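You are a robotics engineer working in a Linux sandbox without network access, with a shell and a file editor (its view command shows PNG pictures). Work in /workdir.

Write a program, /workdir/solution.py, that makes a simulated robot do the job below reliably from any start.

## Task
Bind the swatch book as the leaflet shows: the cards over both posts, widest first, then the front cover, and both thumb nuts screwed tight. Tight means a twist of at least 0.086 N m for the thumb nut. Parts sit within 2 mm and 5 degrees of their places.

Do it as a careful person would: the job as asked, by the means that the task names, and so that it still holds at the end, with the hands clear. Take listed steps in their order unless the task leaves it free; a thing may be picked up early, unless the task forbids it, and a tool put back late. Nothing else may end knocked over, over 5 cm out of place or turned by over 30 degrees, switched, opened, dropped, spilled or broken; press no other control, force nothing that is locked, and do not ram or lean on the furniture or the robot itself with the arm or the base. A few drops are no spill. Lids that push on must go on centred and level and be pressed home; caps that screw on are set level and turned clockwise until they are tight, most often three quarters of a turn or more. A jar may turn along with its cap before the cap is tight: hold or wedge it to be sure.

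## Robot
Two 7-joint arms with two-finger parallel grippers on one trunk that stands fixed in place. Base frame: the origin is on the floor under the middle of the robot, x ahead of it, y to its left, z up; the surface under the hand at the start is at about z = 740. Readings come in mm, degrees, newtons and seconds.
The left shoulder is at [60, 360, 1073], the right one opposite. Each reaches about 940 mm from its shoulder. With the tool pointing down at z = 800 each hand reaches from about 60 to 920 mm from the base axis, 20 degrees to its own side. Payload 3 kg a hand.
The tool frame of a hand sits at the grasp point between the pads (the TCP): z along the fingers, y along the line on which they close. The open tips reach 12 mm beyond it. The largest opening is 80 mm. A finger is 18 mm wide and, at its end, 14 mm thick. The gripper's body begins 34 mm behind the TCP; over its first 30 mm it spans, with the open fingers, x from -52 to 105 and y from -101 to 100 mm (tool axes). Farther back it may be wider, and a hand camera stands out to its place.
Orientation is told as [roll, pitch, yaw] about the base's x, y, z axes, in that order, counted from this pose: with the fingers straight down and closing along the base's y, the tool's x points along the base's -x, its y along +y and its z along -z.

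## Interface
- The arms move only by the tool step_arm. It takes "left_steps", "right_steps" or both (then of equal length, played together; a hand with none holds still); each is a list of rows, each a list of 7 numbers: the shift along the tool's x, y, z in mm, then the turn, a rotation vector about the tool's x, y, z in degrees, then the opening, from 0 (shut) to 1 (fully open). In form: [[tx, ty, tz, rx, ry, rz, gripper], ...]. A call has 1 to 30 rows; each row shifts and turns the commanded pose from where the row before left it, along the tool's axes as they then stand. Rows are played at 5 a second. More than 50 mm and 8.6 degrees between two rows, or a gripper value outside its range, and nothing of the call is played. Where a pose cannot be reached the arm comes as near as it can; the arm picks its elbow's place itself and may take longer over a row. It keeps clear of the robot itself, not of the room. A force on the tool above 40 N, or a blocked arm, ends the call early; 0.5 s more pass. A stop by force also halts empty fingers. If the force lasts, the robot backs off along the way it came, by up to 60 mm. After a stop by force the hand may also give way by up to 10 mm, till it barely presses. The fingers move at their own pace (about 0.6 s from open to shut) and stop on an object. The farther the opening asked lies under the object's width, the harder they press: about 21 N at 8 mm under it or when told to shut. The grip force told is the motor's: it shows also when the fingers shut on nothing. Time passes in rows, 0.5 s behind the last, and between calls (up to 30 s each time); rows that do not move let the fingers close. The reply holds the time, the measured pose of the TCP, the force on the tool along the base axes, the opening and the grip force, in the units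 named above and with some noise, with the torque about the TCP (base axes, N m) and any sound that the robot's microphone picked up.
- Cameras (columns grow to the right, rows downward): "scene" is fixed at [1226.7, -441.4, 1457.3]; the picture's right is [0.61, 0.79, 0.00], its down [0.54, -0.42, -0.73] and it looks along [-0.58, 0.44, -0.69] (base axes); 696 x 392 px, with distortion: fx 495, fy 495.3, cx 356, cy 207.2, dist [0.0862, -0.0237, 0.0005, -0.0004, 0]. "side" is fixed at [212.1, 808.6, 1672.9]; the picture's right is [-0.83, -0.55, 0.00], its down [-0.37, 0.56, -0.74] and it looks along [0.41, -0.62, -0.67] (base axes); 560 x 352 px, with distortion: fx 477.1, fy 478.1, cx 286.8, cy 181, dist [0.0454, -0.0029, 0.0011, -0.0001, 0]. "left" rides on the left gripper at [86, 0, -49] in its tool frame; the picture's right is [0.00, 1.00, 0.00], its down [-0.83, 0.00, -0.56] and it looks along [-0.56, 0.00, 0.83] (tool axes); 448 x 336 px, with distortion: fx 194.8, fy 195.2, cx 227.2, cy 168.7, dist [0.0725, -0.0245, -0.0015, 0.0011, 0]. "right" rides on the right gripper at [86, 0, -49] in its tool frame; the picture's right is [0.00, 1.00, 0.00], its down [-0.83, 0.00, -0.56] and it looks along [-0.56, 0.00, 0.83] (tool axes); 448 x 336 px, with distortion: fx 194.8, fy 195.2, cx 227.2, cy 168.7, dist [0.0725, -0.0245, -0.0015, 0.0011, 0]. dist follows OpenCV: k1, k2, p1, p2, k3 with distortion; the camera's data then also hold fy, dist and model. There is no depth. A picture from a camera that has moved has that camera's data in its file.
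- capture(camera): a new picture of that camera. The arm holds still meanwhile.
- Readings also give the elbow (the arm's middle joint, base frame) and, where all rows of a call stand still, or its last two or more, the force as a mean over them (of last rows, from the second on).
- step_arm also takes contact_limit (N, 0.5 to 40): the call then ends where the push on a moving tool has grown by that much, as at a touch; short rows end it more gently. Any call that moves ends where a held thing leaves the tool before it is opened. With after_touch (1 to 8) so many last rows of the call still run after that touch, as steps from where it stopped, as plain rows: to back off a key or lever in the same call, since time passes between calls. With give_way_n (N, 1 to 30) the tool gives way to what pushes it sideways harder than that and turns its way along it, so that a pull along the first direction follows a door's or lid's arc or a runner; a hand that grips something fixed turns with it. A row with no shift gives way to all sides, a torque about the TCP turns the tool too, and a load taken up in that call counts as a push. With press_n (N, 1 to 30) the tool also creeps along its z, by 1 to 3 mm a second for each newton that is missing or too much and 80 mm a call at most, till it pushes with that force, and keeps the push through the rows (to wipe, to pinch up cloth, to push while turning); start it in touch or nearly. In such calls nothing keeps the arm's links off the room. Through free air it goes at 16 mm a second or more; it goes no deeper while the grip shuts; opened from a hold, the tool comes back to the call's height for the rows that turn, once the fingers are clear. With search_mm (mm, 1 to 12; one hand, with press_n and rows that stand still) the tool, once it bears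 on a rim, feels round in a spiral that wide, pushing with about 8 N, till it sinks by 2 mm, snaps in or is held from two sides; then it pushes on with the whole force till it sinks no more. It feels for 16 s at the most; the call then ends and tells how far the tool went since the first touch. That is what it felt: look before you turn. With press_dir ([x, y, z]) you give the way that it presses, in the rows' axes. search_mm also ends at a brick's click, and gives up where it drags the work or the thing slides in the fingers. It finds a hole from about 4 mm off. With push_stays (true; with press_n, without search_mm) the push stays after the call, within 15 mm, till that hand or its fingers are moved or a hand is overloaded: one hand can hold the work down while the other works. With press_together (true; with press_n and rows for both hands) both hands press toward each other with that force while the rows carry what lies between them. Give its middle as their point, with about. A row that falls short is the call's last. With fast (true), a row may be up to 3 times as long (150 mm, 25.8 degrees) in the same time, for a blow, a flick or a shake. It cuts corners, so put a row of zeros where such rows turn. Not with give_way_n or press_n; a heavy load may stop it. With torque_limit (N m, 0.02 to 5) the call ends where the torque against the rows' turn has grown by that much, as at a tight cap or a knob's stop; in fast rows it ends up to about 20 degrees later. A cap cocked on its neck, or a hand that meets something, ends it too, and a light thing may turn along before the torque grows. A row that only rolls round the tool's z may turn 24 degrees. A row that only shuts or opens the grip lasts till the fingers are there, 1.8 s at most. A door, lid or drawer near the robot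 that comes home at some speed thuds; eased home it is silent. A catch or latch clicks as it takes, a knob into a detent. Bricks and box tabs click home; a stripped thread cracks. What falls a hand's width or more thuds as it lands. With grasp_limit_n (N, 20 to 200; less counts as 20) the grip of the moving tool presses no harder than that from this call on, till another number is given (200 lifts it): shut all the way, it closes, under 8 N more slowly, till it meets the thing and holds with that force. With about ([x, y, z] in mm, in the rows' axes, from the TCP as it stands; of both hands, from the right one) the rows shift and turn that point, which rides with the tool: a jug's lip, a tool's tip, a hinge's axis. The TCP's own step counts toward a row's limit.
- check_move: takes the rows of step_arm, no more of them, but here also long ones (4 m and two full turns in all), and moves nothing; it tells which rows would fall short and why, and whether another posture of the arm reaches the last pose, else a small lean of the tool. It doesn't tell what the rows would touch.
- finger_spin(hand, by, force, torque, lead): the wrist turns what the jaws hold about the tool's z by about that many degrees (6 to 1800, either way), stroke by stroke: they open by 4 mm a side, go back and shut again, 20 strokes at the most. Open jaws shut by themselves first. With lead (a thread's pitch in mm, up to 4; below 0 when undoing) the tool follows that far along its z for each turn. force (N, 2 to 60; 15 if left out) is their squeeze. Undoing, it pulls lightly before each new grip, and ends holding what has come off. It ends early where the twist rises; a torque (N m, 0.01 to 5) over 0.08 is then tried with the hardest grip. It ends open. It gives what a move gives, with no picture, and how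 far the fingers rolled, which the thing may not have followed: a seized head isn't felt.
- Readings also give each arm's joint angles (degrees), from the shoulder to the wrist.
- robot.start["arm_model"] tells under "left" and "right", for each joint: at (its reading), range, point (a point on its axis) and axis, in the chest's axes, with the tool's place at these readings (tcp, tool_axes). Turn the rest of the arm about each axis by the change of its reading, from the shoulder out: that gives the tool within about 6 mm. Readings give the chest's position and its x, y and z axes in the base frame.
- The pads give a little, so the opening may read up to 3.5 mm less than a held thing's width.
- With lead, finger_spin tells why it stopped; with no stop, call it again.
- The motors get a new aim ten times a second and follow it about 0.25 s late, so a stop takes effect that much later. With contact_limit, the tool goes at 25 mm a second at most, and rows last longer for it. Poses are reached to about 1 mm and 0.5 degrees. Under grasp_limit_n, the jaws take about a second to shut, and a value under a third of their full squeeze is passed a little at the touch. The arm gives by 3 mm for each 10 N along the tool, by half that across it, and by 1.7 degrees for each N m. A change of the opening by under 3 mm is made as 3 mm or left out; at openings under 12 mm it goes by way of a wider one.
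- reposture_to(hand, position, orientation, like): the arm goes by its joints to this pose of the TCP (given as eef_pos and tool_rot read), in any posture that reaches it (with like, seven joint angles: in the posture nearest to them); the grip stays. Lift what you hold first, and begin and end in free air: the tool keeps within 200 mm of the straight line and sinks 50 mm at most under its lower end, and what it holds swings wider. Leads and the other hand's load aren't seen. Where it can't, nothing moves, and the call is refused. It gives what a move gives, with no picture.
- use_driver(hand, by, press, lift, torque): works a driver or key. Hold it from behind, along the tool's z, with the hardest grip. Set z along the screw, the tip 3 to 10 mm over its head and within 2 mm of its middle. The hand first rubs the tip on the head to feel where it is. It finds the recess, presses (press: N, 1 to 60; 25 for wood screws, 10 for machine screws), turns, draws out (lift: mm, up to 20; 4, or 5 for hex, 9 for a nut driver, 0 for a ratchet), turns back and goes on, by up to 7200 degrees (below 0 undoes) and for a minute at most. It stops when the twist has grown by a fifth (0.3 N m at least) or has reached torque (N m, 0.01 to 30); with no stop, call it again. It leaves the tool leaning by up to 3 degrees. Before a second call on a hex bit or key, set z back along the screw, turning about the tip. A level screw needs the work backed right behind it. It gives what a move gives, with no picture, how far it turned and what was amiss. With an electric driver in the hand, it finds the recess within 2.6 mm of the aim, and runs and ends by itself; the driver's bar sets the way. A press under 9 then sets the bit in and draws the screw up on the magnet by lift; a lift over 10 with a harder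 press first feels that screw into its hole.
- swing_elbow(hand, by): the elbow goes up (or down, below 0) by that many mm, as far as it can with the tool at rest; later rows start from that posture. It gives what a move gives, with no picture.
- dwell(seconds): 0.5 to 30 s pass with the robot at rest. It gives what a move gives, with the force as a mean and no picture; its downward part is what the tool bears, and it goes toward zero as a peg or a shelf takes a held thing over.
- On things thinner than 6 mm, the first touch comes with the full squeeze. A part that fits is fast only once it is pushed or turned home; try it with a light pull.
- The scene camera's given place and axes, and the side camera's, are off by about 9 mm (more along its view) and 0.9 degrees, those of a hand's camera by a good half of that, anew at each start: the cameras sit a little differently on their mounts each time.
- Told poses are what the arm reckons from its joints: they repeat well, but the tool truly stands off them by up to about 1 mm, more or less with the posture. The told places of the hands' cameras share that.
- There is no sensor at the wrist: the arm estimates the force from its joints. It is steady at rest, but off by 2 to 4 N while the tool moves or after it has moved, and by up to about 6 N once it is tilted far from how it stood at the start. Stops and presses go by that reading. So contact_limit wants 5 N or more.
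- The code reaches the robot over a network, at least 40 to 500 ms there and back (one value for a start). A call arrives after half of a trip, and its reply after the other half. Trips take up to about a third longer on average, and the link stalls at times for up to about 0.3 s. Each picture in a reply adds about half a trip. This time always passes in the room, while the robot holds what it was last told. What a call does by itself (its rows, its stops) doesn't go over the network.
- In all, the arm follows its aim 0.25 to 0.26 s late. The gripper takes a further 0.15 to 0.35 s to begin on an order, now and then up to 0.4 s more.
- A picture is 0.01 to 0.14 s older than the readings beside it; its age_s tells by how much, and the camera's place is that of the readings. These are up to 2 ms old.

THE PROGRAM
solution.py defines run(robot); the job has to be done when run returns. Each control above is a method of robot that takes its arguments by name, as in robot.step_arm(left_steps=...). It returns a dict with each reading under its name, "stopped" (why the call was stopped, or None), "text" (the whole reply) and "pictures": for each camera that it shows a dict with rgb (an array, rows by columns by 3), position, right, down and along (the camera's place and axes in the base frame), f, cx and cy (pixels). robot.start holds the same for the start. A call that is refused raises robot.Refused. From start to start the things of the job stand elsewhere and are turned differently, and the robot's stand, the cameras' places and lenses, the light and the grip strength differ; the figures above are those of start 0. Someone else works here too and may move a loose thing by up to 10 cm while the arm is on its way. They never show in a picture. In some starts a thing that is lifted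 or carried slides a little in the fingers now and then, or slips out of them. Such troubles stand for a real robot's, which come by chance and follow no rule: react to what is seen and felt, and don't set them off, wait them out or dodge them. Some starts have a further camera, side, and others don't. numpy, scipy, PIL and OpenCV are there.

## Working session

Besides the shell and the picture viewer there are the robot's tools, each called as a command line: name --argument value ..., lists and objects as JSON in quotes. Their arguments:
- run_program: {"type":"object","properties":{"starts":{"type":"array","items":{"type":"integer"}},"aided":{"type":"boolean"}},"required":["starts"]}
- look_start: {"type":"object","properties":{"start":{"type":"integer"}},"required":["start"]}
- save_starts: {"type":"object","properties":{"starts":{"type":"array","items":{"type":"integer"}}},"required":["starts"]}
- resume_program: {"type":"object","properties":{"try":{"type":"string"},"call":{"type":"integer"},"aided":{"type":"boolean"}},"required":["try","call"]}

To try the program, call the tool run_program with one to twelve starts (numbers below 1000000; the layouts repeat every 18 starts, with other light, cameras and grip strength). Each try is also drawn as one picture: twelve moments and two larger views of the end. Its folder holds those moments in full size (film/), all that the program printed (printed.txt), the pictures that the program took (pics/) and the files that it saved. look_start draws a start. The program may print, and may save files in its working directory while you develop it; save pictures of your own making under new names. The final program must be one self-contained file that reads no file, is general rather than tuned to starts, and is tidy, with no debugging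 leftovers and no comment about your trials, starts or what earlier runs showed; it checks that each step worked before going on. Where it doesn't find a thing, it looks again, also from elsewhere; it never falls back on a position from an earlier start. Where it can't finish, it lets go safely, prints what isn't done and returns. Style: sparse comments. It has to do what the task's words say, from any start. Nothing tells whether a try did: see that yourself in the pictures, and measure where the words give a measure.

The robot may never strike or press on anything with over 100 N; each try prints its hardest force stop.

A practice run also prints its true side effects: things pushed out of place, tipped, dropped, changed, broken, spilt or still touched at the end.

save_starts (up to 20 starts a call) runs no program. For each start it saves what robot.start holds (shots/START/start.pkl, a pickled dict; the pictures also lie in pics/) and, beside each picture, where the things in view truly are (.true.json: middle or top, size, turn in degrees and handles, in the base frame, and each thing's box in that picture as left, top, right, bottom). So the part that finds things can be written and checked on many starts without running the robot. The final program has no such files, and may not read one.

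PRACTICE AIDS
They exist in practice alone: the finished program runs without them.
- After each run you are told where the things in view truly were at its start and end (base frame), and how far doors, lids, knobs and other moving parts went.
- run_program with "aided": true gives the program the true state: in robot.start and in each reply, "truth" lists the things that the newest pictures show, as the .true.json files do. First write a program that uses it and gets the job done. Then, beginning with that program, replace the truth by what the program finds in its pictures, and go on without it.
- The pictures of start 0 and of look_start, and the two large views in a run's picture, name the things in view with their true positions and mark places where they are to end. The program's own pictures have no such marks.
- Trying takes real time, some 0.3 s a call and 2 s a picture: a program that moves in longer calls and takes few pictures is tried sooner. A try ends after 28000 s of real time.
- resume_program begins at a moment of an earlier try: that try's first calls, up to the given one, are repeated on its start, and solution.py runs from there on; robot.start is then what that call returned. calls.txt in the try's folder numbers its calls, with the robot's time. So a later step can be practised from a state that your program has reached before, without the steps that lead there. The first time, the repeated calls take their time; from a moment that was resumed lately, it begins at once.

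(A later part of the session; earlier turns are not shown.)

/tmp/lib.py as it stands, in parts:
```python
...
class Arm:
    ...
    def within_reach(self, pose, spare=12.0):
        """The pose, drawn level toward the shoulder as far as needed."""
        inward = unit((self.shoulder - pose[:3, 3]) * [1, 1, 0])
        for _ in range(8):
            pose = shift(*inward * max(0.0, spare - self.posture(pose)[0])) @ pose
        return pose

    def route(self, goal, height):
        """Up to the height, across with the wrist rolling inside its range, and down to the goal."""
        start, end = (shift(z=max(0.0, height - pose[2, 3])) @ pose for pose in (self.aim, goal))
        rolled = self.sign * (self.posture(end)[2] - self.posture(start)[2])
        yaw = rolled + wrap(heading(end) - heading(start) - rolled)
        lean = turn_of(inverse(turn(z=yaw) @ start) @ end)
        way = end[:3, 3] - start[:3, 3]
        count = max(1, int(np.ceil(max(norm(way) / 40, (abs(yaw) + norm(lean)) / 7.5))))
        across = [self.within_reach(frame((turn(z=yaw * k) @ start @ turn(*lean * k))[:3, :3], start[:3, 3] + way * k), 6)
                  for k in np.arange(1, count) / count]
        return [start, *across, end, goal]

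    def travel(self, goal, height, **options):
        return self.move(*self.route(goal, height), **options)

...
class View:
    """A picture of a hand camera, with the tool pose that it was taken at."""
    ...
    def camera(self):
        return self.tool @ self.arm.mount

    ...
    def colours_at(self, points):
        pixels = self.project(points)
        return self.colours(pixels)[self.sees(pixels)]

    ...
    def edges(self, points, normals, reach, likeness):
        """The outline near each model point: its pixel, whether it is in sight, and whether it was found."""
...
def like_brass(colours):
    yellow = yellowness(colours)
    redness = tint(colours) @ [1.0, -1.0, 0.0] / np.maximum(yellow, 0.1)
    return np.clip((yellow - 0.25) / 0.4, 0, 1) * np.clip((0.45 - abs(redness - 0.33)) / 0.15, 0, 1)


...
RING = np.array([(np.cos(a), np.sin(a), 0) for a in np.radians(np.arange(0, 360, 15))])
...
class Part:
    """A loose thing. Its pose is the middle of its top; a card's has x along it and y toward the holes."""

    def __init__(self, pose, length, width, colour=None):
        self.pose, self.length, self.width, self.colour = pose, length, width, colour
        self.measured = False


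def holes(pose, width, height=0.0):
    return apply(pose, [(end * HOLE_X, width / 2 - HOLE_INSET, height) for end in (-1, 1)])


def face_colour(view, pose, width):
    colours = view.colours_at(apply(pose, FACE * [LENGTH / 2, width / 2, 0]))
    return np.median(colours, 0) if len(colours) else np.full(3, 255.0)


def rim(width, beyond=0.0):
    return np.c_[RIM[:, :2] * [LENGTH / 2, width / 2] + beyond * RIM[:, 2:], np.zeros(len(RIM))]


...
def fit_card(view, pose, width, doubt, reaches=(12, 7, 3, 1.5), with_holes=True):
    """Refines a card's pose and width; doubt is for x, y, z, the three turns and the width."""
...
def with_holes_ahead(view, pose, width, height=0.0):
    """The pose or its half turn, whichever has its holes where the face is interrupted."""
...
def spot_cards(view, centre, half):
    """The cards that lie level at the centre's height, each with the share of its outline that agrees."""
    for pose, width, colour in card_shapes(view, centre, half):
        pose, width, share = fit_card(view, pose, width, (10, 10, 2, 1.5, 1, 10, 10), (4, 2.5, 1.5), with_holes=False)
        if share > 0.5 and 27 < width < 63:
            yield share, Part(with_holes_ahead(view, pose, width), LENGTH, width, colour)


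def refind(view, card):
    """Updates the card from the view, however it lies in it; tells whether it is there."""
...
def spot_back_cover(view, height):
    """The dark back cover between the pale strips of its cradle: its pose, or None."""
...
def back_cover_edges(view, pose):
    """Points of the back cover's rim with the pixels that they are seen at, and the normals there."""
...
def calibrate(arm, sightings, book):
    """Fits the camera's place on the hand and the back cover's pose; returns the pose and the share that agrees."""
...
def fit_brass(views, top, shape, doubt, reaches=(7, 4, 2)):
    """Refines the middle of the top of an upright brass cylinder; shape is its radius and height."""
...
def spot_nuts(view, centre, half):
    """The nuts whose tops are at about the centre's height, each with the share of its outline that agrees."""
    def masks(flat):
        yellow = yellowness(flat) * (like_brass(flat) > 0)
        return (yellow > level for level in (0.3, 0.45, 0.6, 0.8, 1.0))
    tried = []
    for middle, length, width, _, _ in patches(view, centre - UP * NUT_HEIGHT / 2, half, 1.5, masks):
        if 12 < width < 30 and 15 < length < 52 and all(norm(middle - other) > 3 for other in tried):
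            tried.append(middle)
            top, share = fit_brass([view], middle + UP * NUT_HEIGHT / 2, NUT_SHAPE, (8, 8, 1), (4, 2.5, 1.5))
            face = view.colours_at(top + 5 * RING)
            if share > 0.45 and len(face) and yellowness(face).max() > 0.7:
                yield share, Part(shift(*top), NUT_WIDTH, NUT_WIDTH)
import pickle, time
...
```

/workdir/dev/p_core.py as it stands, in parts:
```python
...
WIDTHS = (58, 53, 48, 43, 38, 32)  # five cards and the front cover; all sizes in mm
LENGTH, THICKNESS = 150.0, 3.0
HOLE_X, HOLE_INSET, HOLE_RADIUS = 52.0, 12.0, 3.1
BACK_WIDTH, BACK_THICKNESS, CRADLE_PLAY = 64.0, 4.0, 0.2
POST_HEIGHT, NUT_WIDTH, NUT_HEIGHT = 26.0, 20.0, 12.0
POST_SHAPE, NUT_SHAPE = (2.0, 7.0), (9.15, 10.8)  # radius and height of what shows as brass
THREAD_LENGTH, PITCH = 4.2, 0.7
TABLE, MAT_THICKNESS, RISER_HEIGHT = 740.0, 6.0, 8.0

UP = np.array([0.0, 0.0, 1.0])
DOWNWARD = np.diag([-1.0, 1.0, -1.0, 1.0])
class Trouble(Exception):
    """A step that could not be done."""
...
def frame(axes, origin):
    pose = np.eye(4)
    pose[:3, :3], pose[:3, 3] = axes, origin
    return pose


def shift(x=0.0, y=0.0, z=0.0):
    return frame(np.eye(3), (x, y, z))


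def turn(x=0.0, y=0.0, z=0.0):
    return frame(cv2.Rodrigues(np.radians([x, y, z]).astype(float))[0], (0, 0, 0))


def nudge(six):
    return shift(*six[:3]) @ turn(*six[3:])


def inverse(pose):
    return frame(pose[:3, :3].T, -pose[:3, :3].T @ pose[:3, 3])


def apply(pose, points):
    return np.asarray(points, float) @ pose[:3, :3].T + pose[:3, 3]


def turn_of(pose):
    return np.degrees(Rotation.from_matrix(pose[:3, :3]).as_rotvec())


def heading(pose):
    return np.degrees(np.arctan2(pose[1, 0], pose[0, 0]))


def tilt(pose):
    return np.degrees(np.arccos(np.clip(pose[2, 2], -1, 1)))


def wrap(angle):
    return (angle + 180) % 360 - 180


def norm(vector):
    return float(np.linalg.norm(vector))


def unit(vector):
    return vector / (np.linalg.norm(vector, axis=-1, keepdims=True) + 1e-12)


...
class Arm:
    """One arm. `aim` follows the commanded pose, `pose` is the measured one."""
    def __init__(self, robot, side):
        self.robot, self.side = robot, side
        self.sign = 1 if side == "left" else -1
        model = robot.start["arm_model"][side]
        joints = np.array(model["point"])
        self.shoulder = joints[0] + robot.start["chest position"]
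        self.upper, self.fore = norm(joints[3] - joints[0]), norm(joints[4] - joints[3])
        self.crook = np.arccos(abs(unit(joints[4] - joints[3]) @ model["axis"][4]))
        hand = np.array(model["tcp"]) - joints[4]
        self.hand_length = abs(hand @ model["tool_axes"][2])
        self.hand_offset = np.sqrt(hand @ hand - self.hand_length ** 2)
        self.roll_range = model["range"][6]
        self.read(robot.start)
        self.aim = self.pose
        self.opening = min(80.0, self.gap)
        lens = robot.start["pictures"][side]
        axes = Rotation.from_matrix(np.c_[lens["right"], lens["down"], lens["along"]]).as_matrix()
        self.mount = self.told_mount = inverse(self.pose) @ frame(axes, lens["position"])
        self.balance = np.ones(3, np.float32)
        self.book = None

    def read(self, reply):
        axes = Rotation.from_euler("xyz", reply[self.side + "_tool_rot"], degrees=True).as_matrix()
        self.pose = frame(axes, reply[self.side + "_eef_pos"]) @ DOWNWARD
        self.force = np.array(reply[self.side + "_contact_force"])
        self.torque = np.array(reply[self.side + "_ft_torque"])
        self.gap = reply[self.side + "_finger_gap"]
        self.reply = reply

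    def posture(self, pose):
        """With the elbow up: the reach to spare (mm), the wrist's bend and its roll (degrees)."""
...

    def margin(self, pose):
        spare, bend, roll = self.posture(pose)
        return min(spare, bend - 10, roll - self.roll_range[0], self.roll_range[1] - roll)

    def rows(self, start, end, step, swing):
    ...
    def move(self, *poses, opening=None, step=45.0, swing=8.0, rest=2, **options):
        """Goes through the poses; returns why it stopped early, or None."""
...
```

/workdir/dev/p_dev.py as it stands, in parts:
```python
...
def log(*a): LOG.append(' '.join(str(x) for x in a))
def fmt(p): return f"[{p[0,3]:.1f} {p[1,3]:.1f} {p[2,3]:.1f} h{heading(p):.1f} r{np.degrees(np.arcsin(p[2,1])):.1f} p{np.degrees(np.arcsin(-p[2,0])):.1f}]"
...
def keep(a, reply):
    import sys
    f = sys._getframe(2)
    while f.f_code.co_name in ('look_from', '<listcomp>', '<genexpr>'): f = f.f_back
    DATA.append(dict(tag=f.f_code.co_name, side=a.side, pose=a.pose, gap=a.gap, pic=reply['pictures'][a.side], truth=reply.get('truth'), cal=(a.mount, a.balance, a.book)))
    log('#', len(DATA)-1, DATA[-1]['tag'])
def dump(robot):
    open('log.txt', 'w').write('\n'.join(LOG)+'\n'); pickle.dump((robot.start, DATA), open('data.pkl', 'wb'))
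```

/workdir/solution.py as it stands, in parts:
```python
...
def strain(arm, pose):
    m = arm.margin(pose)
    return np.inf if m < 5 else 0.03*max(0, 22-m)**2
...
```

```bash
cd /workdir/dev; python3 - <<'E'
p='/workdir/dev/p_core.py'; s=open(p).read()
s=s.replace('''        self.book = None

    def read''','''        self.book = None
        self.load, self.hold = None, None

    def read''')
s=s.replace('''        self.torque = np.array(reply[self.side + "_ft_torque"])
''','')
s=s.replace('''TABLE, MAT_THICKNESS, RISER_HEIGHT = 740.0, 6.0, 8.0
''','''TABLE, MAT_THICKNESS = 740.0, 6.0
RISER, CRADLE = (124.0, 22.0, 8.0), (175.0, 89.0)
SQUEEZE = 25.0  # N
''')
open(p,'w').write(s)
p='/workdir/dev/p_move.py'; s=open(p).read()
a=s.index("    def travel(")
s=s[:a]+'''    def go(self, *poses, **options):
        """A move through free air."""
        stop = self.move(*poses, **options)
        if stop and stop != "out of reach":
            raise Trouble(f"the {self.side} arm was stopped: {stop}")

    def settle(self, goal):
        self.go(goal, step=12)
        for _ in range(3):
            if norm((self.pose - goal)[:3, 3]) < 0.45 and norm(turn_of(inverse(goal) @ self.pose)) < 0.3:
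                break
            off = inverse(self.aim) @ self.pose
            self.aim = self.aim @ nudge(0.8 * np.r_[off[:3, 3], turn_of(off)])
            self.go(goal)

    def rise(self, by, **options):
        self.go(shift(z=by) @ self.aim, step=12, **options)

    def park(self):
        home = hover((480, 400 * self.sign, TABLE + 220))
        if norm((self.aim - home)[:3, 3]) > 20:
            self.go(*self.route(home, TABLE + 110))

    def look(self):
        reply = self.robot.capture(camera=self.side)
        keep(self, reply)  #DEV
        return View(self, reply["pictures"][self.side])

    def grasp(self, part):
        self.move(opening=part.width - 8, rest=5, grasp_limit_n=SQUEEZE)
        self.load, self.hold = part, inverse(part.pose) @ self.pose
        if not part.width - 5.5 < self.gap < part.width + 3:
            raise Trouble("the grasp failed")

    def release(self):
        part, self.load = self.load, None
        part.pose = self.pose @ inverse(self.hold)
        self.move(opening=max(self.gap, part.width) + 14, rest=4)
'''
s=s.replace('''        across = [self.within_reach(frame((turn(z=yaw * k) @ start @ turn(*lean * k))[:3, :3], start[:3, 3] + way * k), 6)
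                  for k in np.arange(1, count) / count]
        return [start, *across, end, goal]''','''        across = [frame((turn(z=yaw * k) @ start @ turn(*lean * k))[:3, :3], start[:3, 3] + way * k)
                  for k in np.arange(1, count) / count]
        return [start, *(self.within_reach(pose, 6) for pose in across), end, goal]''')
open(p,'w').write(s)
p='/workdir/dev/p_core.py'; s=open(p).read()
s=s.replace('''def inverse(pose):''','''def hover(point, yaw=0.0, lean=0.0):
    """A tool pose with the fingers down; leaning raises the hand's camera."""
    return shift(*point) @ turn(z=yaw) @ turn(y=lean) @ DOWNWARD


def inverse(pose):''')
s=s.replace('''def unit(vector):''','''def apart(a, b):
    """The level distance between two poses."""
    return norm((a - b)[:2, 3])


def unit(vector):''')
s=s.replace('''    def margin(self, pose):
        spare, bend, roll = self.posture(pose)
        return min(spare, bend - 10, roll - self.roll_range[0], self.roll_range[1] - roll)
''','''    def strain(self, pose):
        """A cost that grows toward the arm's limits."""
        spare, bend, roll = self.posture(pose)
        margin = min(spare, bend - 10, roll - self.roll_range[0], self.roll_range[1] - roll)
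        return 0.03 * max(0.0, 22 - margin) ** 2 + IMPOSSIBLE * (margin < 5)

    def bearing(self, point):
        way = point - self.shoulder
        return np.degrees(np.arctan2(way[1], way[0]))
''').replace('''SQUEEZE = 25.0  # N
''','''SQUEEZE = 25.0  # N
IMPOSSIBLE = 1000.0
''')
open(p,'w').write(s)
E
cat > p_job.py <<'E'


# ---------------------------------------------------------------- grips

PALM = np.array([(x, y, -34) for x in np.linspace(-45, 100, 8) for y in np.linspace(-95, 95, 11)])
TURNING_LEAN = -16.0


def tip_depth(lean):
    return 12.2 * np.cos(np.radians(lean)) + 8.6 * abs(np.sin(np.radians(lean)))


def fingertips(inner, outer):
    """Points on the ends of both fingers, between two widths."""
    return np.array([[(x, side * y / 2, 12.2) for x in (-8.6, 0, 8.6) for y in np.linspace(inner, outer, 6)]
                     for side in (-1, 1)])


def card_hold(flip, lean, along, roll, bite):
    """The tool in a card's frame, for a grip across its long edges."""
    return turn(x=roll) @ turn(z=flip) @ hover((along, 0, tip_depth(lean) - bite), 0, lean)


def nut_hold(yaw, lean=TURNING_LEAN):
    """The tool relative to the top of a nut."""
    return hover((0, 0, tip_depth(lean) - 10 - 3 * np.cos(np.radians(lean))), yaw, lean) @ shift(z=-3)


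def cheapest(options, further_cost):
    """Of (cost, option) pairs, the one whose cost is least with the further cost added."""
    best = (np.inf, None)
    for cost, option in sorted(options, key=lambda entry: entry[0]):
        if cost >= best[0]:
            break
        cost += further_cost(option)
        if cost < best[0]:
            best = (cost, option)
    return best


# ---------------------------------------------------------------- the job

VANTAGES = (((676, 190, 250), 0), ((600, 70, 200), 15), ((700, 300, 190), 15), ((560, 250, 300), 5))


class Binder:
    def __init__(self, robot):
        self.arms = [Arm(robot, side) for side in ("left", "right")]
        self.vantages = itertools.cycle(VANTAGES)
        self.mat = TABLE + MAT_THICKNESS
        self.book = None
        self.cards, self.nuts, self.risers, self.stack = [], [], [], []
        self.capped = set()

    def bring(self, arm, pose, opening=80):
        for other in self.arms:
            if other is not arm:
                other.park()
        arm.go(*arm.route(arm.within_reach(pose, 6), self.mat + 60), opening=opening)

    def look_from(self, arm, pose, opening=80):
        self.bring(arm, pose, opening)
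        return arm.look()

    def look_down(self, arm, point, height):
        yaw = arm.bearing(point)
        return self.look_from(arm, hover((*point[:2], self.mat + height), yaw, 12))

    def ground(self, without):
        """A function that gives the height of whatever lies under points."""
        boxes = [(self.book, CRADLE)]
        boxes += [(shift(*post), (6, 6)) for post in holes(self.book, BACK_WIDTH, POST_HEIGHT)]
        boxes += [(shift(z=-THICKNESS) @ riser, RISER[:2]) for riser in self.risers]
        boxes += [(part.pose, (part.length, part.width)) for part in self.cards + self.nuts + self.stack
                  if part is not without and part.trust > 0.75]
        frames = np.array([inverse(pose)[:2] for pose, _ in boxes])
        tops, halves = np.array([pose[2, 3] for pose, _ in boxes]), np.array([size for _, size in boxes]) / 2

        def height(points, margin):
            local = np.einsum("bij,pj->pbi", frames[..., :3], points) + frames[..., 3]
            return np.where((abs(local) < halves + margin).all(2), tops, self.mat).max(1)
        return height

    def let_go(self):
        """Sets down whatever is held, lifts the hands and looks where it lies."""
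        for arm in self.arms:
            part = arm.load
            if part:
                if arm.gap > part.width - 5.5:
                    drop = (arm.pose @ inverse(arm.hold))[2, 3] - self.mat
                    arm.move(shift(z=-drop) @ arm.aim, step=2, contact_limit=6)
                arm.release()
            if arm.pose[2, 3] < self.mat + 70:
                arm.move(shift(z=self.mat + 80 - arm.pose[2, 3]) @ arm.aim, step=12)
            if part:
                part.pose = shift(*part.pose[:2, 3], self.mat + NUT_HEIGHT) @ turn(z=heading(part.pose))
            if part in self.cards:
                refind(arm.look(), part)

    # ------------------------------------------------------------ finding things

    def overview(self):
        (x, y, height), lean = next(self.vantages)
        return [self.look_from(arm, hover((x, y * arm.sign, TABLE + height), 0, lean)) for arm in self.arms]

    def find_book(self):
        views = self.overview()
        found = [spot_back_cover(view, self.mat + BACK_THICKNESS) for view in views]
        found = [pose for pose in found if pose is not None]
        if not found:
            raise Trouble("the back cover was not found")
        for arm in reversed(self.arms):
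            self.measure_book(arm, found[0][:3, 3])
        self.mat = self.book[2, 3] - BACK_THICKNESS
        self.take_stock(views)
        self.risers = [card.pose for card in self.cards if card.trust > 0.75]

    def measure_book(self, arm, middle):
        """Looks at the back cover from several sides, which also tells how the hand's camera sits and sees colour."""
        sightings, book = [], None
        for y, height, yaw, lean in ((0, 75, -70, -5), (0, 100, 0, 0), (20, 75, 80, 25), (20, 52, 95, 25)):
            view = self.look_from(arm, hover(middle + [0, y * arm.sign, height], yaw * arm.sign, lean))
            pose = spot_back_cover(view, middle[2])
            if pose is not None:
                book = pose if book is None or pose[:3, 0] @ book[:3, 0] > 0 else pose @ turn(z=180)
                sightings.append(back_cover_edges(view, book))
        book, share = calibrate(arm, sightings, book) if len(sightings) >= 3 else (None, 0)
        log('calibrated', arm.side, len(sightings), round(share, 2), book is not None and fmt(book), (inverse(arm.told_mount) @ arm.mount)[:3, 3])  #DEV
        if share < 0.8:
            arm.mount = arm.told_mount
            raise Trouble("the back cover could not be measured")
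        view = sightings[-1][0]
        mat = np.median(view.colours_at(apply(book, rim(BACK_WIDTH, 30))), 0)
        arm.balance = arm.balance * mat.mean() / mat
        self.book = arm.book = with_holes_ahead(view, book, BACK_WIDTH, POST_HEIGHT * 0.7)
        self.stack = [Part(self.book, LENGTH, BACK_WIDTH, face_colour(view, book, BACK_WIDTH))]

    def take_stock(self, views):
        cards, nuts = [], []
        for view in views:
            centre = np.r_[view.tool[:2, 3], self.mat]
            cards += spot_cards(view, centre + UP * (RISER[2] + THICKNESS), 340)
            nuts += spot_nuts(view, centre + UP * NUT_HEIGHT, 340)
        self.note(self.cards, [card for card in cards if apart(card.pose, self.book) > 25], 22)
        self.note(self.nuts, nuts, 14)
        log('stock', [(fmt(c.pose), round(c.width), round(float(c.trust), 2)) for c in self.cards + self.nuts])  #DEV

    def note(self, known, seen, spacing):
        """Adds the parts that are new, loose and in front of the leaflet."""
        taken = [shift(*post) for post in holes(self.book, BACK_WIDTH)]
        for part in sorted(seen, key=lambda part: -part.trust):
            along, across, _ = apply(inverse(self.book), part.pose[:3, 3])
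            if abs(along) < 520 and -260 < across < 135 and all(
                    apart(part.pose, other) > spacing for other in taken + [other.pose for other in known]):
                known.append(part)

    def locate(self, arm, top, shape, yaw):
        """The top of a post or nut near the given one, seen from two sides; None if it is not there."""
        views = [self.look_from(arm, shift(*top[:2], max(top[2] + 26, self.mat + 56)) @ nut_hold(yaw + side), 60)
                 for side in (-42, 42)]
        found, share = fit_brass(views, top, shape, (6, 6, 6))
        log('locate', shape, top, found, round(share, 2))  #DEV
        return found if share > 0.5 else None

    def follow_book(self, arm):
        """Takes the book's place anew from the top of the stack."""
        top = self.stack[-1]
        before = top.pose = self.over_posts(arm, top.width, (len(self.stack) - 1) * THICKNESS)
        top.measured = True
        if all(refind(self.look_down(arm, top.pose[:3, 3], height), top) for height in (170, 80)):
            turned = (heading(top.pose) - heading(before) + 90) % 180 - 90
            moved = shift(*top.pose[:2, 3]) @ turn(z=turned) @ shift(*-before[:2, 3])
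            self.book = moved @ self.book
            for each in self.arms:
                each.book = moved @ each.book
            log('book', fmt(arm.book))  #DEV

    # ------------------------------------------------------------ cards

    def over_posts(self, arm, width, height, tip=0.0, pitch=0.0):
        return (arm.book @ shift(0, BACK_WIDTH / 2 - HOLE_INSET, height) @ turn(tip, pitch)
                @ shift(y=HOLE_INSET - width / 2))

    def threaded(self, arm, card, height):
        """Whether both holes are round their posts, and no higher than that."""
        off = holes(card.pose, card.width) - holes(arm.book, BACK_WIDTH, height)
        log('threaded?', off.round(1).tolist())  #DEV
        return np.linalg.norm(off[:, :2], axis=1).max() < 3 and off[:, 2].max() < 0

    def seated(self, arm, card):
        return self.threaded(arm, card, len(self.stack) * THICKNESS + 2.2)

    def free_risers(self, card):
        """Poses for the card on the risers that are free, with costs; those near the book come first."""
        return [(40 + 0.1 * apart(riser, self.book) + abs(tip), riser @ turn(z=flip) @ turn(x=tip))
                for riser in self.risers for flip in (0, 180) for tip in (0, -5, 5)
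                if all(apart(riser, other.pose) > 60 for other in self.cards if other.trust > 0.75 and not (
                    other is card and any(arm.load is card for arm in self.arms)))]

    def destinations(self, arm, card):
        return [(0.8 * abs(tip) + 2 * abs(pitch), self.over_posts(arm, card.width, POST_HEIGHT - 4.5, tip, pitch))
                for tip in (0, 2, 3.5, 5) for pitch in (0, -2, 2)] + self.free_risers(card)

    def plan_card(self, card, present=None):
        """The arm, the tool pose and the opening to grip the card with, so that it can be brought on."""
        ground = self.ground(card)
        goals = {arm: self.destinations(arm, card) for arm in self.arms}
        bite = min(9.5, POST_HEIGHT - len(self.stack) * THICKNESS)
        pads = fingertips(card.width, card.width)
        ends = {play: fingertips(card.width + 3, card.width + play + 28).reshape(-1, 3) for play in (14, 7)}

        def lowered(option):
            _, play, *hold = option
            pose = card.pose @ card_hold(*hold, bite)
            tips = apply(pose, ends[play])
            pose = shift(z=max(0.0, (ground(tips, 1) + 0.6 - tips[:, 2]).max())) @ pose
            return pose, -apply(inverse(card.pose) @ pose, pads)[..., 2].min(1)

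        def further_cost(option):
            arm, lean = option[0], option[3]
            pose, bites = lowered(option)
            palm, shallow = apply(pose, PALM), max(0.0, 6 - bites.min())
            cost = (arm.strain(pose) + 4 * max(0.0, (ground(palm, 8) + 2 - palm[:, 2]).max())
                    + 0.3 * (bite - bites.min()) + shallow * (shallow + 0.25 * abs(lean))
                    + 5 * max(0.0, bites.max() - 15) + 200 * (bites.min() < 1.2))
            if cost > IMPOSSIBLE:
                return cost + IMPOSSIBLE
            hold = inverse(card.pose) @ pose
            return cost + cheapest(goals[arm], lambda goal: arm.strain(goal @ hold))[0]
        rolls = (0, 2.5, -2.5, 4.5, -4.5) if tilt(card.pose) < 4 else (0, 5, -5, 10, -10, 15, -15)
        options = [(0.1 * abs(lean - 24) + 0.05 * abs(along - 20) + 0.7 * abs(roll) + 0.5 * (14 - play)
                    + 3 * (arm is not present), (arm, play, flip, lean, along, roll))
                   for arm, play, flip, lean, along, roll in itertools.product(
                       self.arms, ends, (0, 180), (-10, 0, 8, 16, 24, 30, 35), (-30, -10, 5, 20, 30, 38), rolls)]
        t0 = time.time()  #DEV
        cost, option = cheapest(options, further_cost)
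        log('plan', round(cost, 1), option[0].side, option[1:], lowered(option)[1], round(time.time() - t0, 1))  #DEV
        if cost > IMPOSSIBLE:
            return None
        pose, bites = lowered(option)
        return option[0], shift(z=-1.2 * (bites.min() < 5)) @ pose, card.width + option[1]

    def reach_card(self, width):
        """Brings a hand over the card of that width; returns the card and the plan for gripping it."""
        arm, card = None, None
        for _ in range(10):
            likely = [card for card in self.cards if abs(card.width - width) < (2.4 if card.measured else 9)]
            if not likely:
                self.take_stock(self.overview())
                continue
            seen, card = card, min(likely, key=lambda card: abs(card.width - width) - 25 * card.trust)
            plan = self.plan_card(card, arm)
            if plan is None:
                self.cards.remove(card)
                continue
            if card is seen and plan[0] is arm and apart(plan[1], arm.pose) < 25 and abs(
                    wrap(heading(plan[1]) - heading(arm.pose))) < 20:
                return card, plan
            arm = plan[0]
            if not (refind(self.look_from(arm, shift(z=50) @ plan[1]), card)
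                    or refind(self.look_down(arm, card.pose[:3, 3], 190), card)):
                self.cards.remove(card)
            elif arm.pose[2, 3] < self.mat + 150:
                card.width = min(WIDTHS, key=lambda known: abs(known - card.width))
                card.measured, card.trust = True, 1.1
        raise Trouble("it was not found within reach")

    def held_card(self, arm):
        """Measures how the card lies in the fingers; returns the view."""
        card, view = arm.load, arm.look()
        card.pose, _, share = fit_card(view, arm.pose @ inverse(arm.hold), card.width, (2, 2, 3, 3, 5, 2, 0.02))
        log('held', round(share, 2), fmt(card.pose), 'slid', fmt(arm.hold @ inverse(arm.pose) @ card.pose))  #DEV
        if arm.gap < card.width - 5.5 or (share < 0.6 and not refind(view, card)):
            raise Trouble("the card slipped")
        arm.hold = inverse(card.pose) @ arm.pose
        return view

    def thread_card(self, arm):
        """Lowers the held card over both posts; tells whether that worked."""
        card = arm.load
        for offset in ((0, 0), (0, 0), (0, 0), (1.4, 0), (-1.4, 0), (0, 1.4), (0, -1.4)):
            cost, goal = cheapest(self.destinations(arm, card), lambda goal: arm.strain(goal @ arm.hold))
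            if cost > IMPOSSIBLE or apart(goal, arm.book) > 40:
                return False
            goal = shift(*offset) @ goal @ arm.hold
            if apart(goal, arm.pose) > 15:
                arm.go(*arm.route(shift(z=19) @ goal, arm.aim[2, 3]))
            else:
                tips = apply(goal, fingertips(card.width, card.width + 12))[..., 2].min()
                short = max(0.0, self.stack[-1].pose[2, 3] + 0.5 - tips)
                arm.settle(shift(z=11) @ goal)
                arm.move(shift(z=short - 11) @ arm.aim, step=2, contact_limit=6)
                view = self.held_card(arm)
                if self.threaded(arm, card, POST_HEIGHT + 1.5):
                    if posts_show(view, arm.book):
                        return True
                    arm.rise(19)
                    return False
                arm.go(shift(z=19) @ goal, step=6)
            self.held_card(arm)
        return False

    def set_aside(self, arm):
        cost, goal = cheapest(self.free_risers(arm.load), lambda goal: arm.strain(goal @ arm.hold))
        if cost > IMPOSSIBLE:
            raise Trouble("there is no place for the card")
        goal = goal @ arm.hold
        arm.go(*arm.route(shift(z=25) @ goal, arm.aim[2, 3]))
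        arm.move(shift(z=0.5) @ goal, step=3, contact_limit=6)
        arm.release()
        arm.rise(40)

    def bind_card(self, width):
        for _ in range(3):
            card, (arm, pose, opening) = self.reach_card(width)
            if not self.seated(arm, card):
                self.pick(arm, card, pose, opening)
                arm.rise(max(self.mat + 47 - card.pose[2, 3], 14) + LENGTH / 2 * abs(card.pose[2, 0]))
                self.held_card(arm)
                if not self.thread_card(arm):
                    at_book = apart(card.pose, self.book) < 40
                    self.set_aside(arm)
                    if at_book:
                        self.follow_book(arm)
                    continue
                arm.release()
                arm.rise(35)
                card.pose = self.over_posts(arm, width, len(self.stack) * THICKNESS)
                if not (refind(arm.look(), card) and self.seated(arm, card)):
                    continue
            card.pose = self.over_posts(arm, width, len(self.stack) * THICKNESS)
            self.cards.remove(card)
            self.stack.append(card)
            return
        raise Trouble("it did not go over the posts")

    def pick(self, arm, part, pose, opening):
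        self.bring(arm, shift(z=45) @ pose, opening)
        arm.go(shift(z=18) @ pose, contact_limit=12)
        arm.settle(shift(z=18) @ pose)
        arm.move(shift(z=-18) @ arm.aim, step=3, contact_limit=9)
        if arm.pose[2, 3] > pose[2, 3] + 3:
            raise Trouble("something is in the way of the fingers")
        arm.grasp(part)

    # ------------------------------------------------------------ nuts

    def plan_nut(self, nut, post):
        """The arm and its hold on the nut, so that it reaches the post too."""
        ground = self.ground(nut)
        ends = fingertips(NUT_WIDTH, NUT_WIDTH + 40).reshape(-1, 3)

        def further_cost(option):
            arm, hold = option
            cost = 0.0
            for pose in (nut.pose @ hold, shift(*post + 8 * UP) @ hold):
                tips, palm = apply(pose, ends), apply(pose, PALM)
                cost += (arm.strain(pose) + 10 * max(0.0, (ground(tips, 2) - tips[:, 2]).max())
                         + 4 * max(0.0, (ground(palm, 8) + 2 - palm[:, 2]).max()))
            return cost
        options = [(0.02 * norm(post - arm.shoulder) + 0.03 * abs(yaw) + 0.1 * abs(lean - TURNING_LEAN),
                    (arm, nut_hold(arm.bearing(post) + yaw, lean)))
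                   for arm in self.arms for yaw in range(-120, 121, 15) for lean in (TURNING_LEAN, -8, 0, 15, 28)]
        cost, option = cheapest(options, further_cost)
        log('plan nut', round(cost, 1), option[0].side, fmt(option[1] @ DOWNWARD))  #DEV
        return option if cost < IMPOSSIBLE else None

    def reach_nut(self, post):
        """Finds a loose nut and measures its place; returns it with the arm and the hold for it."""
        for _ in range(10):
            if not self.nuts:
                self.take_stock(self.overview())
                continue
            nut = min(self.nuts, key=lambda nut: apart(nut.pose, shift(*post)))
            self.nuts.remove(nut)
            plan = self.plan_nut(nut, post)
            if plan is None:
                continue
            arm, guess = plan[0], nut.pose[:3, 3]
            seen = []
            self.note(seen, spot_nuts(self.look_down(arm, guess, 110), guess, 160), 14)
            if not seen:
                continue
            nut = min(seen, key=lambda other: apart(other.pose, nut.pose))
            self.note(seen, self.nuts, 14)
            self.nuts = seen
            top = self.locate(arm, nut.pose[:3, 3], NUT_SHAPE, arm.bearing(nut.pose[:3, 3]))
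            if top is None:
                self.nuts.remove(nut)
                continue
            nut.pose = shift(*top)
            plan = self.plan_nut(nut, post)
            if plan and plan[0] is arm:
                return nut, *plan
        raise Trouble("no loose nut was found within reach")

    def find_post(self, arm, end):
        for _ in range(2):
            guess = holes(arm.book, BACK_WIDTH, POST_HEIGHT)[end]
            found = self.locate(arm, guess - UP, POST_SHAPE, arm.bearing(guess))
            if found is not None:
                return np.r_[found[:2], guess[2]]
            self.follow_book(arm)
        raise Trouble("the post was not found")

    def held_nut(self, arm):
        """Measures how high the nut sits in the fingers; returns its top."""
        guess = (arm.pose @ inverse(arm.hold))[:3, 3]
        top, share = fit_brass([arm.look()], guess, NUT_SHAPE, (0.15, 0.15, 4))
        log('held nut', round(share, 2), top, top - guess)  #DEV
        if arm.gap < NUT_WIDTH - 5.5:
            raise Trouble("the nut slipped")
        if share > 0.3:
            arm.hold = shift(z=guess[2] - top[2]) @ arm.hold
        return (arm.pose @ inverse(arm.hold))[:3, 3]

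    def set_nut(self, turner, end):
        post = self.find_post(turner, end)
        nut, arm, hold = self.reach_nut(post)
        seat = shift(*apply(arm.book @ inverse(turner.book), post) + (NUT_HEIGHT - 4) * UP)
        self.pick(arm, nut, nut.pose @ hold, NUT_WIDTH + 12)
        centred = inverse(arm.hold)
        centred[1, 3] = 0
        arm.hold = inverse(centred)
        arm.rise(max(seat[2, 3] + 12 - nut.pose[2, 3], 5))
        arm.go(*arm.route(shift(z=12) @ seat @ arm.hold, arm.aim[2, 3]))
        for _ in range(3):
            self.held_nut(arm)
            goal = seat @ arm.hold
            arm.settle(shift(z=7) @ goal)
            arm.move(shift(z=-7.5) @ arm.aim, step=1.5, contact_limit=6)
            if self.held_nut(arm)[2] > seat[2, 3] + 2:
                arm.move(rest=3, press_n=5, search_mm=4, press_dir=[float(v) for v in -arm.pose[2, :3]])
                arm.aim = arm.pose
                if self.held_nut(arm)[2] > seat[2, 3] + 2:
                    arm.rise(8)
                    continue
            arm.release()
            arm.rise(25)
            self.nuts.remove(nut)
            self.capped.add(end)
            return
        raise Trouble("the nut did not go onto the post")

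    def stroke(self, arm, top, opening, feel=False):
        """A quarter turn clockwise; tells whether the pads were felt to ride over the knurling."""
        def at(angle, press=0.0):
            return shift(*top - press * UP) @ nut_hold(arm.bearing(top) + angle)
        arm.move(opening=opening, rest=2 if opening else 5)
        if not NUT_WIDTH - 3.5 < arm.gap < NUT_WIDTH + 3:
            arm.move(opening=NUT_WIDTH + 12, rest=3)
            raise Trouble("the nut is not between the fingers")
        arc, gaps = [at(angle, 1.0) for angle in np.linspace(37.5, -45, 12)], []
        for piece in [arc[:7], *([pose] for pose in arc[7:])] if feel else [arc]:
            arm.move(*piece, rest=0)
            gaps.append(arm.gap)
        arm.move(arm.aim, arm.aim, arm.aim, at(0), at(45), opening=NUT_WIDTH + 12, fast=True, swing=16, rest=0)
        log('stroke', opening, gaps, round(np.ptp(gaps), 2))  #DEV
        return np.ptp(gaps) > 0.15

    def fasten_nut(self, end):
        post = holes(self.book, BACK_WIDTH, POST_HEIGHT)[end]
        arm = min(self.arms, key=lambda arm: norm(post - arm.shoulder))
        if end not in self.capped:
            self.set_nut(arm, end)
        home = holes(arm.book, BACK_WIDTH, len(WIDTHS) * THICKNESS + NUT_HEIGHT)[end]
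        top, slips, firm = home + THREAD_LENGTH * UP, 0, False
        for _ in range(6):
            top = self.locate(arm, top, NUT_SHAPE, arm.bearing(home))
            if top is None or norm((top - home)[:2]) > 7:
                self.capped.discard(end)
                raise Trouble("the nut is not on its post")
            if firm and top[2] < home[2] + 1.5:
                return
            self.bring(arm, shift(*top + 20 * UP) @ nut_hold(arm.bearing(top) + 45), NUT_WIDTH + 12)
            arm.settle(shift(z=-20) @ arm.aim)
            for count in range(14):
                feel = top[2] < home[2] + 1.5
                slips = slips + 1 if self.stroke(arm, top, NUT_WIDTH - 4, feel) else 0
                top[2] = max(home[2], top[2] - PITCH / 4)
                if slips >= 2:
                    break
            firm = slips >= 2
            if firm:
                for _ in range(2):
                    self.stroke(arm, top, 0, True)
            arm.rise(25)
        raise Trouble("the nut did not get tight")

    # ------------------------------------------------------------ the whole

    def attempt(self, step, *details):
        """Tries a step several times; returns the last trouble if it never worked."""
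        for _ in range(6):
            try:
                log('==', step.__name__, details)  #DEV
                return step(*details)
            except (Trouble, self.arms[0].robot.Refused) as trouble:
                last = trouble
                log('TROUBLE', trouble); print('trouble', step.__name__, details, str(trouble)[:150])  #DEV
                self.let_go()
        return last

    def bind(self):
        steps = [("finding the back cover", self.find_book)]
        steps += [(f"the {width} mm card", self.bind_card, width) for width in WIDTHS[:-1]]
        steps += [("the front cover", self.bind_card, WIDTHS[-1]),
                  ("the first thumb nut", self.fasten_nut, 0), ("the second thumb nut", self.fasten_nut, 1)]
        for index, (_, *step) in enumerate(steps):
            trouble = self.attempt(*step)
            if trouble:
                print(f"Not done: {', '.join(name for name, *_ in steps[index:])} ({trouble}).")
                break
        else:
            print("The swatch book is bound.")
        for arm in self.arms:
            arm.park()


def run(robot):
    try: return Binder(robot).bind()  #DEV
    finally: dump(robot)  #DEV
    Binder(robot).bind()
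E
python3 - <<'E'
p='/workdir/dev/p_vis.py'; s=open(p).read()
s=s.replace('''colour=None):
        self.pose, self.length, self.width, self.colour = pose, length, width, colour
        self.measured = False''','''colour=None, trust=1.0):
        self.pose, self.length, self.width, self.colour = pose, length, width, colour
        self.trust, self.measured = trust, False''')
s=s.replace("""centre's height, each with the share of its outline that agrees.""","centre's height.")
s=s.replace("yield share, Part(with_holes_ahead(view, pose, width), LENGTH, width, colour)","yield Part(with_holes_ahead(view, pose, width), LENGTH, width, colour, share)")
s=s.replace("yield share, Part(shift(*top), NUT_WIDTH, NUT_WIDTH)","yield Part(shift(*top), NUT_WIDTH, NUT_WIDTH, trust=share + 0.3)")
s+='''

def posts_show(view, book):
    tips = [view.colours_at(post + RING) for post in holes(book, BACK_WIDTH, POST_HEIGHT - 1.5)]
    return all(like_brass(colours).mean() > 0.3 for colours in tips if len(colours))
'''
open(p,'w').write(s)
E
cat > build.sh <<'E'
cd /workdir/dev
if [ "$1" = final ]; then cat p_core.py p_move.py p_vis.py p_job.py | grep -v '#DEV' > ../solution.py
else cat p_core.py p_move.py p_vis.py p_job.py p_dev.py $1 > ../solution.py; fi
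cat p_core.py p_move.py p_vis.py p_job.py p_dev.py > /tmp/lib.py
python3 -m pyflakes ../solution.py 2>/dev/null; python3 -m py_compile ../solution.py && wc -l ../solution.py
E
sh build.sh
```

```text
1131 ../solution.py
```

run_program --starts '[3]' --aided true

```text
start 3: the program ran to its end; ended at 562 s after 292 calls; force stops 1, the hardest at 40 N; side effects: none; picture: runs/011_start3/film.png
truly, at the start (base frame, mm): purple swatch card middle [710.0, -255.0, 755.0], turned 0.0 degrees; orange swatch card middle [615.0, 245.0, 755.0], turned -90.0 degrees; green swatch card middle [805.0, 245.0, 755.0], turned -90.0 degrees; yellow swatch card middle [710.0, -345.0, 755.0], turned 0.0 degrees; red swatch card middle [710.0, -165.0, 755.0], turned 0.0 degrees; front cover middle [710.0, 245.0, 755.0], turned -90.0 degrees; thumb nut middle [625.0, 42.0, 752.0], turned -90.0 degrees; thumb nut middle [616.0, -31.0, 752.0], turned -131.0 degrees; swatch project board middle [710.0, -5.0, 747.0], turned -90.0 degrees; back cover middle [740.0, -5.0, 761.0], turned -90.0 degrees
truly, at the end (base frame, mm): purple swatch card middle [748.0, -5.0, 755.0], turned -88.0 degrees; orange swatch card middle [751.0, -5.0, 758.0], turned -88.0 degrees; green swatch card middle [754.0, -4.0, 761.0], turned -88.0 degrees; yellow swatch card middle [756.0, -4.0, 764.0], turned -88.0 degrees; red swatch card middle [758.0, -5.0, 767.0], turned -88.0 degrees; front cover middle [761.0, -4.0, 770.0], turned -88.0 degrees; thumb nut middle [764.0, 47.0, 782.0], turned -99.0 degrees; thumb nut middle [616.0, -31.0, 752.0], turned -131.0 degrees
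trouble fasten_nut (0,) the nut did not go onto the post
trouble fasten_nut (0,) the post was not found
trouble fasten_nut (0,) the post was not found
trouble fasten_nut (0,) the post was not found
trouble fasten_nut (0,) the post was not found
trouble fasten_nut (0,) the post was not found
Not done: the first thumb nut, the second thumb nut (the post was not found).
```

```bash
cd /workdir/runs/011_start3; grep -v '^   \.' log.txt | grep -v '^#' | cut -c1-200 | head -75; grep -n -i 'stop\|felt\|reach' log.txt | cut -c1-420 | head
```

```text
== find_book ()
calibrated right 4 1.0 [739.9 -4.9 750.0 h89.8 r0.0 p-0.0] [-1.84  3.6  -5.17]
calibrated left 4 1.0 [740.4 -4.3 750.0 h90.4 r0.0 p-0.0] [-1.7  -0.63 -4.05]
stock [('[616.0 244.9 756.6 h-89.6 r0.1 p0.1]', 53, 1.0), ('[806.9 246.4 756.9 h-89.2 r-0.0 p0.2]', 47, 1.0), ('[710.5 245.2 757.0 h-89.4 r-0.1 p-0.0]', 32, 1.0), ('[711.2 -164.8 756.6 h-0.3 r-0.1 p0.
== bind_card (58,)
plan 3.2 right (14, 0, 24, 20, 0) [8.75 8.75] 0.0
refind 0.98 ('[710.3 -254.6 756.3 h-0.2 r0.2 p-0.2]', np.float64(57.9))
plan 0.0 right (14, 0, 24, 20, 0) [9.5 9.5] 0.0
threaded? [[-101.8, -284.5, 1.0], [2.6, -180.9, 1.4]]
held 0.98 [709.7 -255.1 793.1 h-0.3 r0.0 p-0.2] slid [-0.3 -0.2 0.2 h-0.1 r-0.2 p-0.0]
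held 0.99 [742.8 -5.0 788.7 h-89.8 r-0.1 p-0.3] slid [-0.0 -0.0 -0.0 h-0.0 r0.1 p-0.1]
held 0.93 [743.0 -5.1 770.9 h-90.2 r-0.2 p0.4] slid [0.1 0.0 -0.0 h0.0 r-0.1 p0.1]
threaded? [[0.0, -0.3, -6.3], [-0.0, -0.3, -7.0]]
refind 0.97 ('[742.9 -5.4 752.7 h-90.2 r0.1 p-0.2]', 58)
threaded? [[-0.1, -0.5, -2.6], [0.0, -0.5, -2.3]]
== bind_card (53,)
plan 3.0 left (14, 180, 24, 20, 0) [9.5 9.5] 0.0
refind 1.0 ('[615.2 245.7 756.5 h-89.6 r0.3 p0.4]', np.float64(53.0))
plan 0.0 left (14, 180, 24, 20, 0) [9.5 9.5] 0.0
threaded? [[-130.7, 250.0, -1.3], [-130.7, 250.0, -2.0]]
held 0.98 [615.0 245.7 793.8 h-89.6 r0.0 p0.2] slid [0.3 0.2 0.1 h0.0 r-0.2 p-0.2]
held 0.99 [747.1 -3.6 792.0 h-89.4 r-0.1 p-0.1] slid [0.0 0.0 -0.0 h0.0 r-0.1 p0.0]
held 0.93 [745.9 -4.7 771.8 h-89.8 r-0.1 p0.1] slid [0.1 -0.0 -0.0 h-0.0 r-0.2 p0.1]
threaded? [[0.1, -0.5, -5.7], [-0.2, -0.5, -5.8]]
refind 0.9 ('[745.8 -4.2 755.5 h-89.8 r-0.4 p0.2]', 53)
threaded? [[0.0, -0.0, -2.6], [-0.3, -0.0, -2.9]]
== bind_card (48,)
plan 3.0 left (14, 180, 24, 20, 0) [9.5 9.5] 0.0
refind 1.0 ('[805.2 245.9 756.5 h-89.7 r0.2 p0.1]', np.float64(47.9))
plan -0.0 left (14, 180, 24, 20, 0) [9.5 9.5] 0.0
threaded? [[56.8, 250.1, -4.5], [56.7, 250.1, -4.7]]
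held 0.94 [805.1 245.6 793.4 h-89.6 r0.1 p0.4] slid [0.4 0.1 -0.0 h0.1 r-0.1 p0.2]
held 0.92 [748.0 -4.2 790.3 h-90.1 r-0.3 p-0.1] slid [-0.0 0.0 0.0 h-0.0 r-0.2 p0.0]
held 0.89 [748.6 -3.9 771.2 h-89.7 r0.4 p-0.2] slid [-0.1 -0.0 -0.1 h-0.1 r0.1 p-0.1]
threaded? [[0.3, 0.3, -6.3], [0.2, 0.3, -6.0]]
refind 0.96 ('[748.6 -3.9 758.2 h-89.6 r-0.2 p0.5]', 48)
threaded? [[0.2, 0.3, -2.6], [0.2, 0.3, -3.5]]
== bind_card (43,)
plan 3.0 right (14, 0, 24, 20, 0) [9.5 9.5] 0.0
refind 1.0 ('[710.0 -345.1 756.4 h-0.2 r0.2 p-0.4]', np.float64(43.1))
plan -0.0 right (14, 0, 24, 20, 0) [9.5 9.5] 0.0
threaded? [[-102.1, -382.4, -8.2], [2.3, -278.8, -7.4]]
held 0.98 [709.7 -344.9 793.6 h-0.3 r0.4 p0.1] slid [-0.0 -0.1 0.1 h0.0 r0.3 p0.3]
held 0.93 [751.3 -4.5 789.8 h-90.1 r-0.1 p-3.2] slid [-0.0 0.0 -1.7 h-0.1 r0.1 p-3.4]
held 0.9 [750.5 -4.5 771.9 h-90.2 r-2.2 p0.3] slid [-0.3 0.2 0.3 h-0.1 r-2.2 p-0.0]
threaded? [[0.1, 0.4, -5.6], [0.1, 0.4, -6.2]]
refind 0.98 ('[750.2 -4.3 761.3 h-90.2 r0.2 p-0.2]', 43)
threaded? [[-0.2, 0.6, -3.0], [-0.2, 0.6, -2.7]]
== bind_card (38,)
plan 3.0 left (14, 180, 24, 20, 0) [9.5 9.5] 0.0
refind 0.97 ('[710.5 -164.8 756.2 h0.3 r-0.0 p0.5]', np.float64(38.0))
plan 0.0 left (14, 180, 24, 20, 0) [9.5 9.5] 0.0
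threaded? [[-101.7, -206.0, -10.6], [1.7, -101.4, -11.4]]
held 0.94 [709.8 -164.7 793.9 h0.4 r-0.3 p0.2] slid [-0.2 0.2 0.2 h0.1 r-0.3 p-0.3]
held 0.93 [753.9 -4.1 790.4 h-89.9 r0.2 p0.1] slid [0.1 -0.0 -0.1 h0.0 r0.2 p0.1]
held 0.89 [753.0 -4.3 772.8 h-89.5 r-0.3 p-0.1] slid [-0.1 -0.0 0.0 h0.0 r-0.1 p-0.2]
threaded? [[-0.5, -0.1, -4.9], [-0.3, -0.1, -4.6]]
refind 0.95 ('[753.2 -4.2 764.4 h-89.6 r-0.2 p0.4]', 38)
threaded? [[-0.3, -0.0, -2.5], [-0.2, -0.0, -3.2]]
== bind_card (32,)
plan 3.0 left (14, 180, 24, 20, 0) [8. 8.] 0.0
refind 0.97 ('[710.0 246.0 756.4 h-89.7 r-0.3 p0.2]', np.float64(32.1))
plan -0.0 left (14, 180, 24, 20, 0) [8. 8.] 0.0
threaded? [[-46.4, 250.2, -13.6], [-46.5, 250.2, -14.0]]
held 0.84 [709.8 245.6 793.4 h-89.2 r-0.7 p0.4] slid [0.5 0.1 0.0 h0.5 r-0.4 p0.1]
held 0.91 [756.9 -4.2 791.0 h-89.6 r0.1 p-0.3] slid [-0.1 -0.0 0.1 h-0.0 r0.0 p-0.2]
held 0.89 [756.7 -4.0 774.4 h-89.5 r-0.1 p-0.2] slid [0.1 0.0 0.0 h0.0 r-0.2 p0.1]
threaded? [[0.2, 0.1, -3.3], [0.4, 0.1, -3.0]]
refind 0.86 ('[756.8 -3.6 767.5 h-89.5 r0.1 p0.0]', 32)
threaded? [[0.2, 0.5, -2.7], [0.4, 0.5, -2.7]]
== fasten_nut (0,)
locate (2.0, 7.0) [760.11  47.87 774.99] [760.68  48.33 773.94] 0.73
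plan nut 18.0 left [0.0 0.0 2.2 h-24.0 r0.0 p-0.0]
locate (9.15, 10.8) [626.87  41.57 757.79] [625.48  42.15 758.2 ] 0.94
plan nut 18.0 left [0.0 0.0 2.2 h-24.0 r0.0 p-0.0]
32:# 10 reach_card
67:# 15 reach_card
101:# 20 reach_card
134:# 25 reach_card
168:# 30 reach_card
199:# 35 reach_card
260:   . l 345.8 [760.7, 47.9, 793.3] [0.0, -0.2, -24.0] e [ 0.2 -0.5  7.7] F [1.7, -2.1, -0.6] g 18.4 20.0 stopped in row 4 (left hand): the force on the tool changed by as much as was asked; the commanded pose now lies on the row's line, as far along as the tool got
263:   . l 350.7 [759.8, 48.0, 793.4] [0.2, -0.8, -24.4] e [-0.9  0.1  0.1] F [4.5, -0.8, -0.8] g 18.4 19.7 the left tool went since the first touch: [-0.9, 0.0, 0.1] stopped in row 3 (left hand): it sank and bears again, or is held from two sides; the commanded pose is now the measured one
273:   . l 360.1 [760.6, 48.1, 793.1] [-0.1, -0.4, -24.4] e [ 0.1 -0.3 11.2] F [0.6, -1.8, 1.9] g 18.4 20.1 stopped in row 4 (left hand): the force on the tool changed by as much as was asked; the commanded pose now lies on the row's line, as far along as the tool got
276:   . l 366.9 [761.7, 48.0, 793.6] [-0.2, 0.2, -24.9] e [ 1.1 -0.1  0.5] F [1.7, 1.6, 0.4] g 18.4 20.0 the left tool went since the first touch: [1.3, 0.0, 0.4] stopped in row 3 (left hand): it sank and bears again, or is held from two sides; the commanded pose is now the measured one
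```

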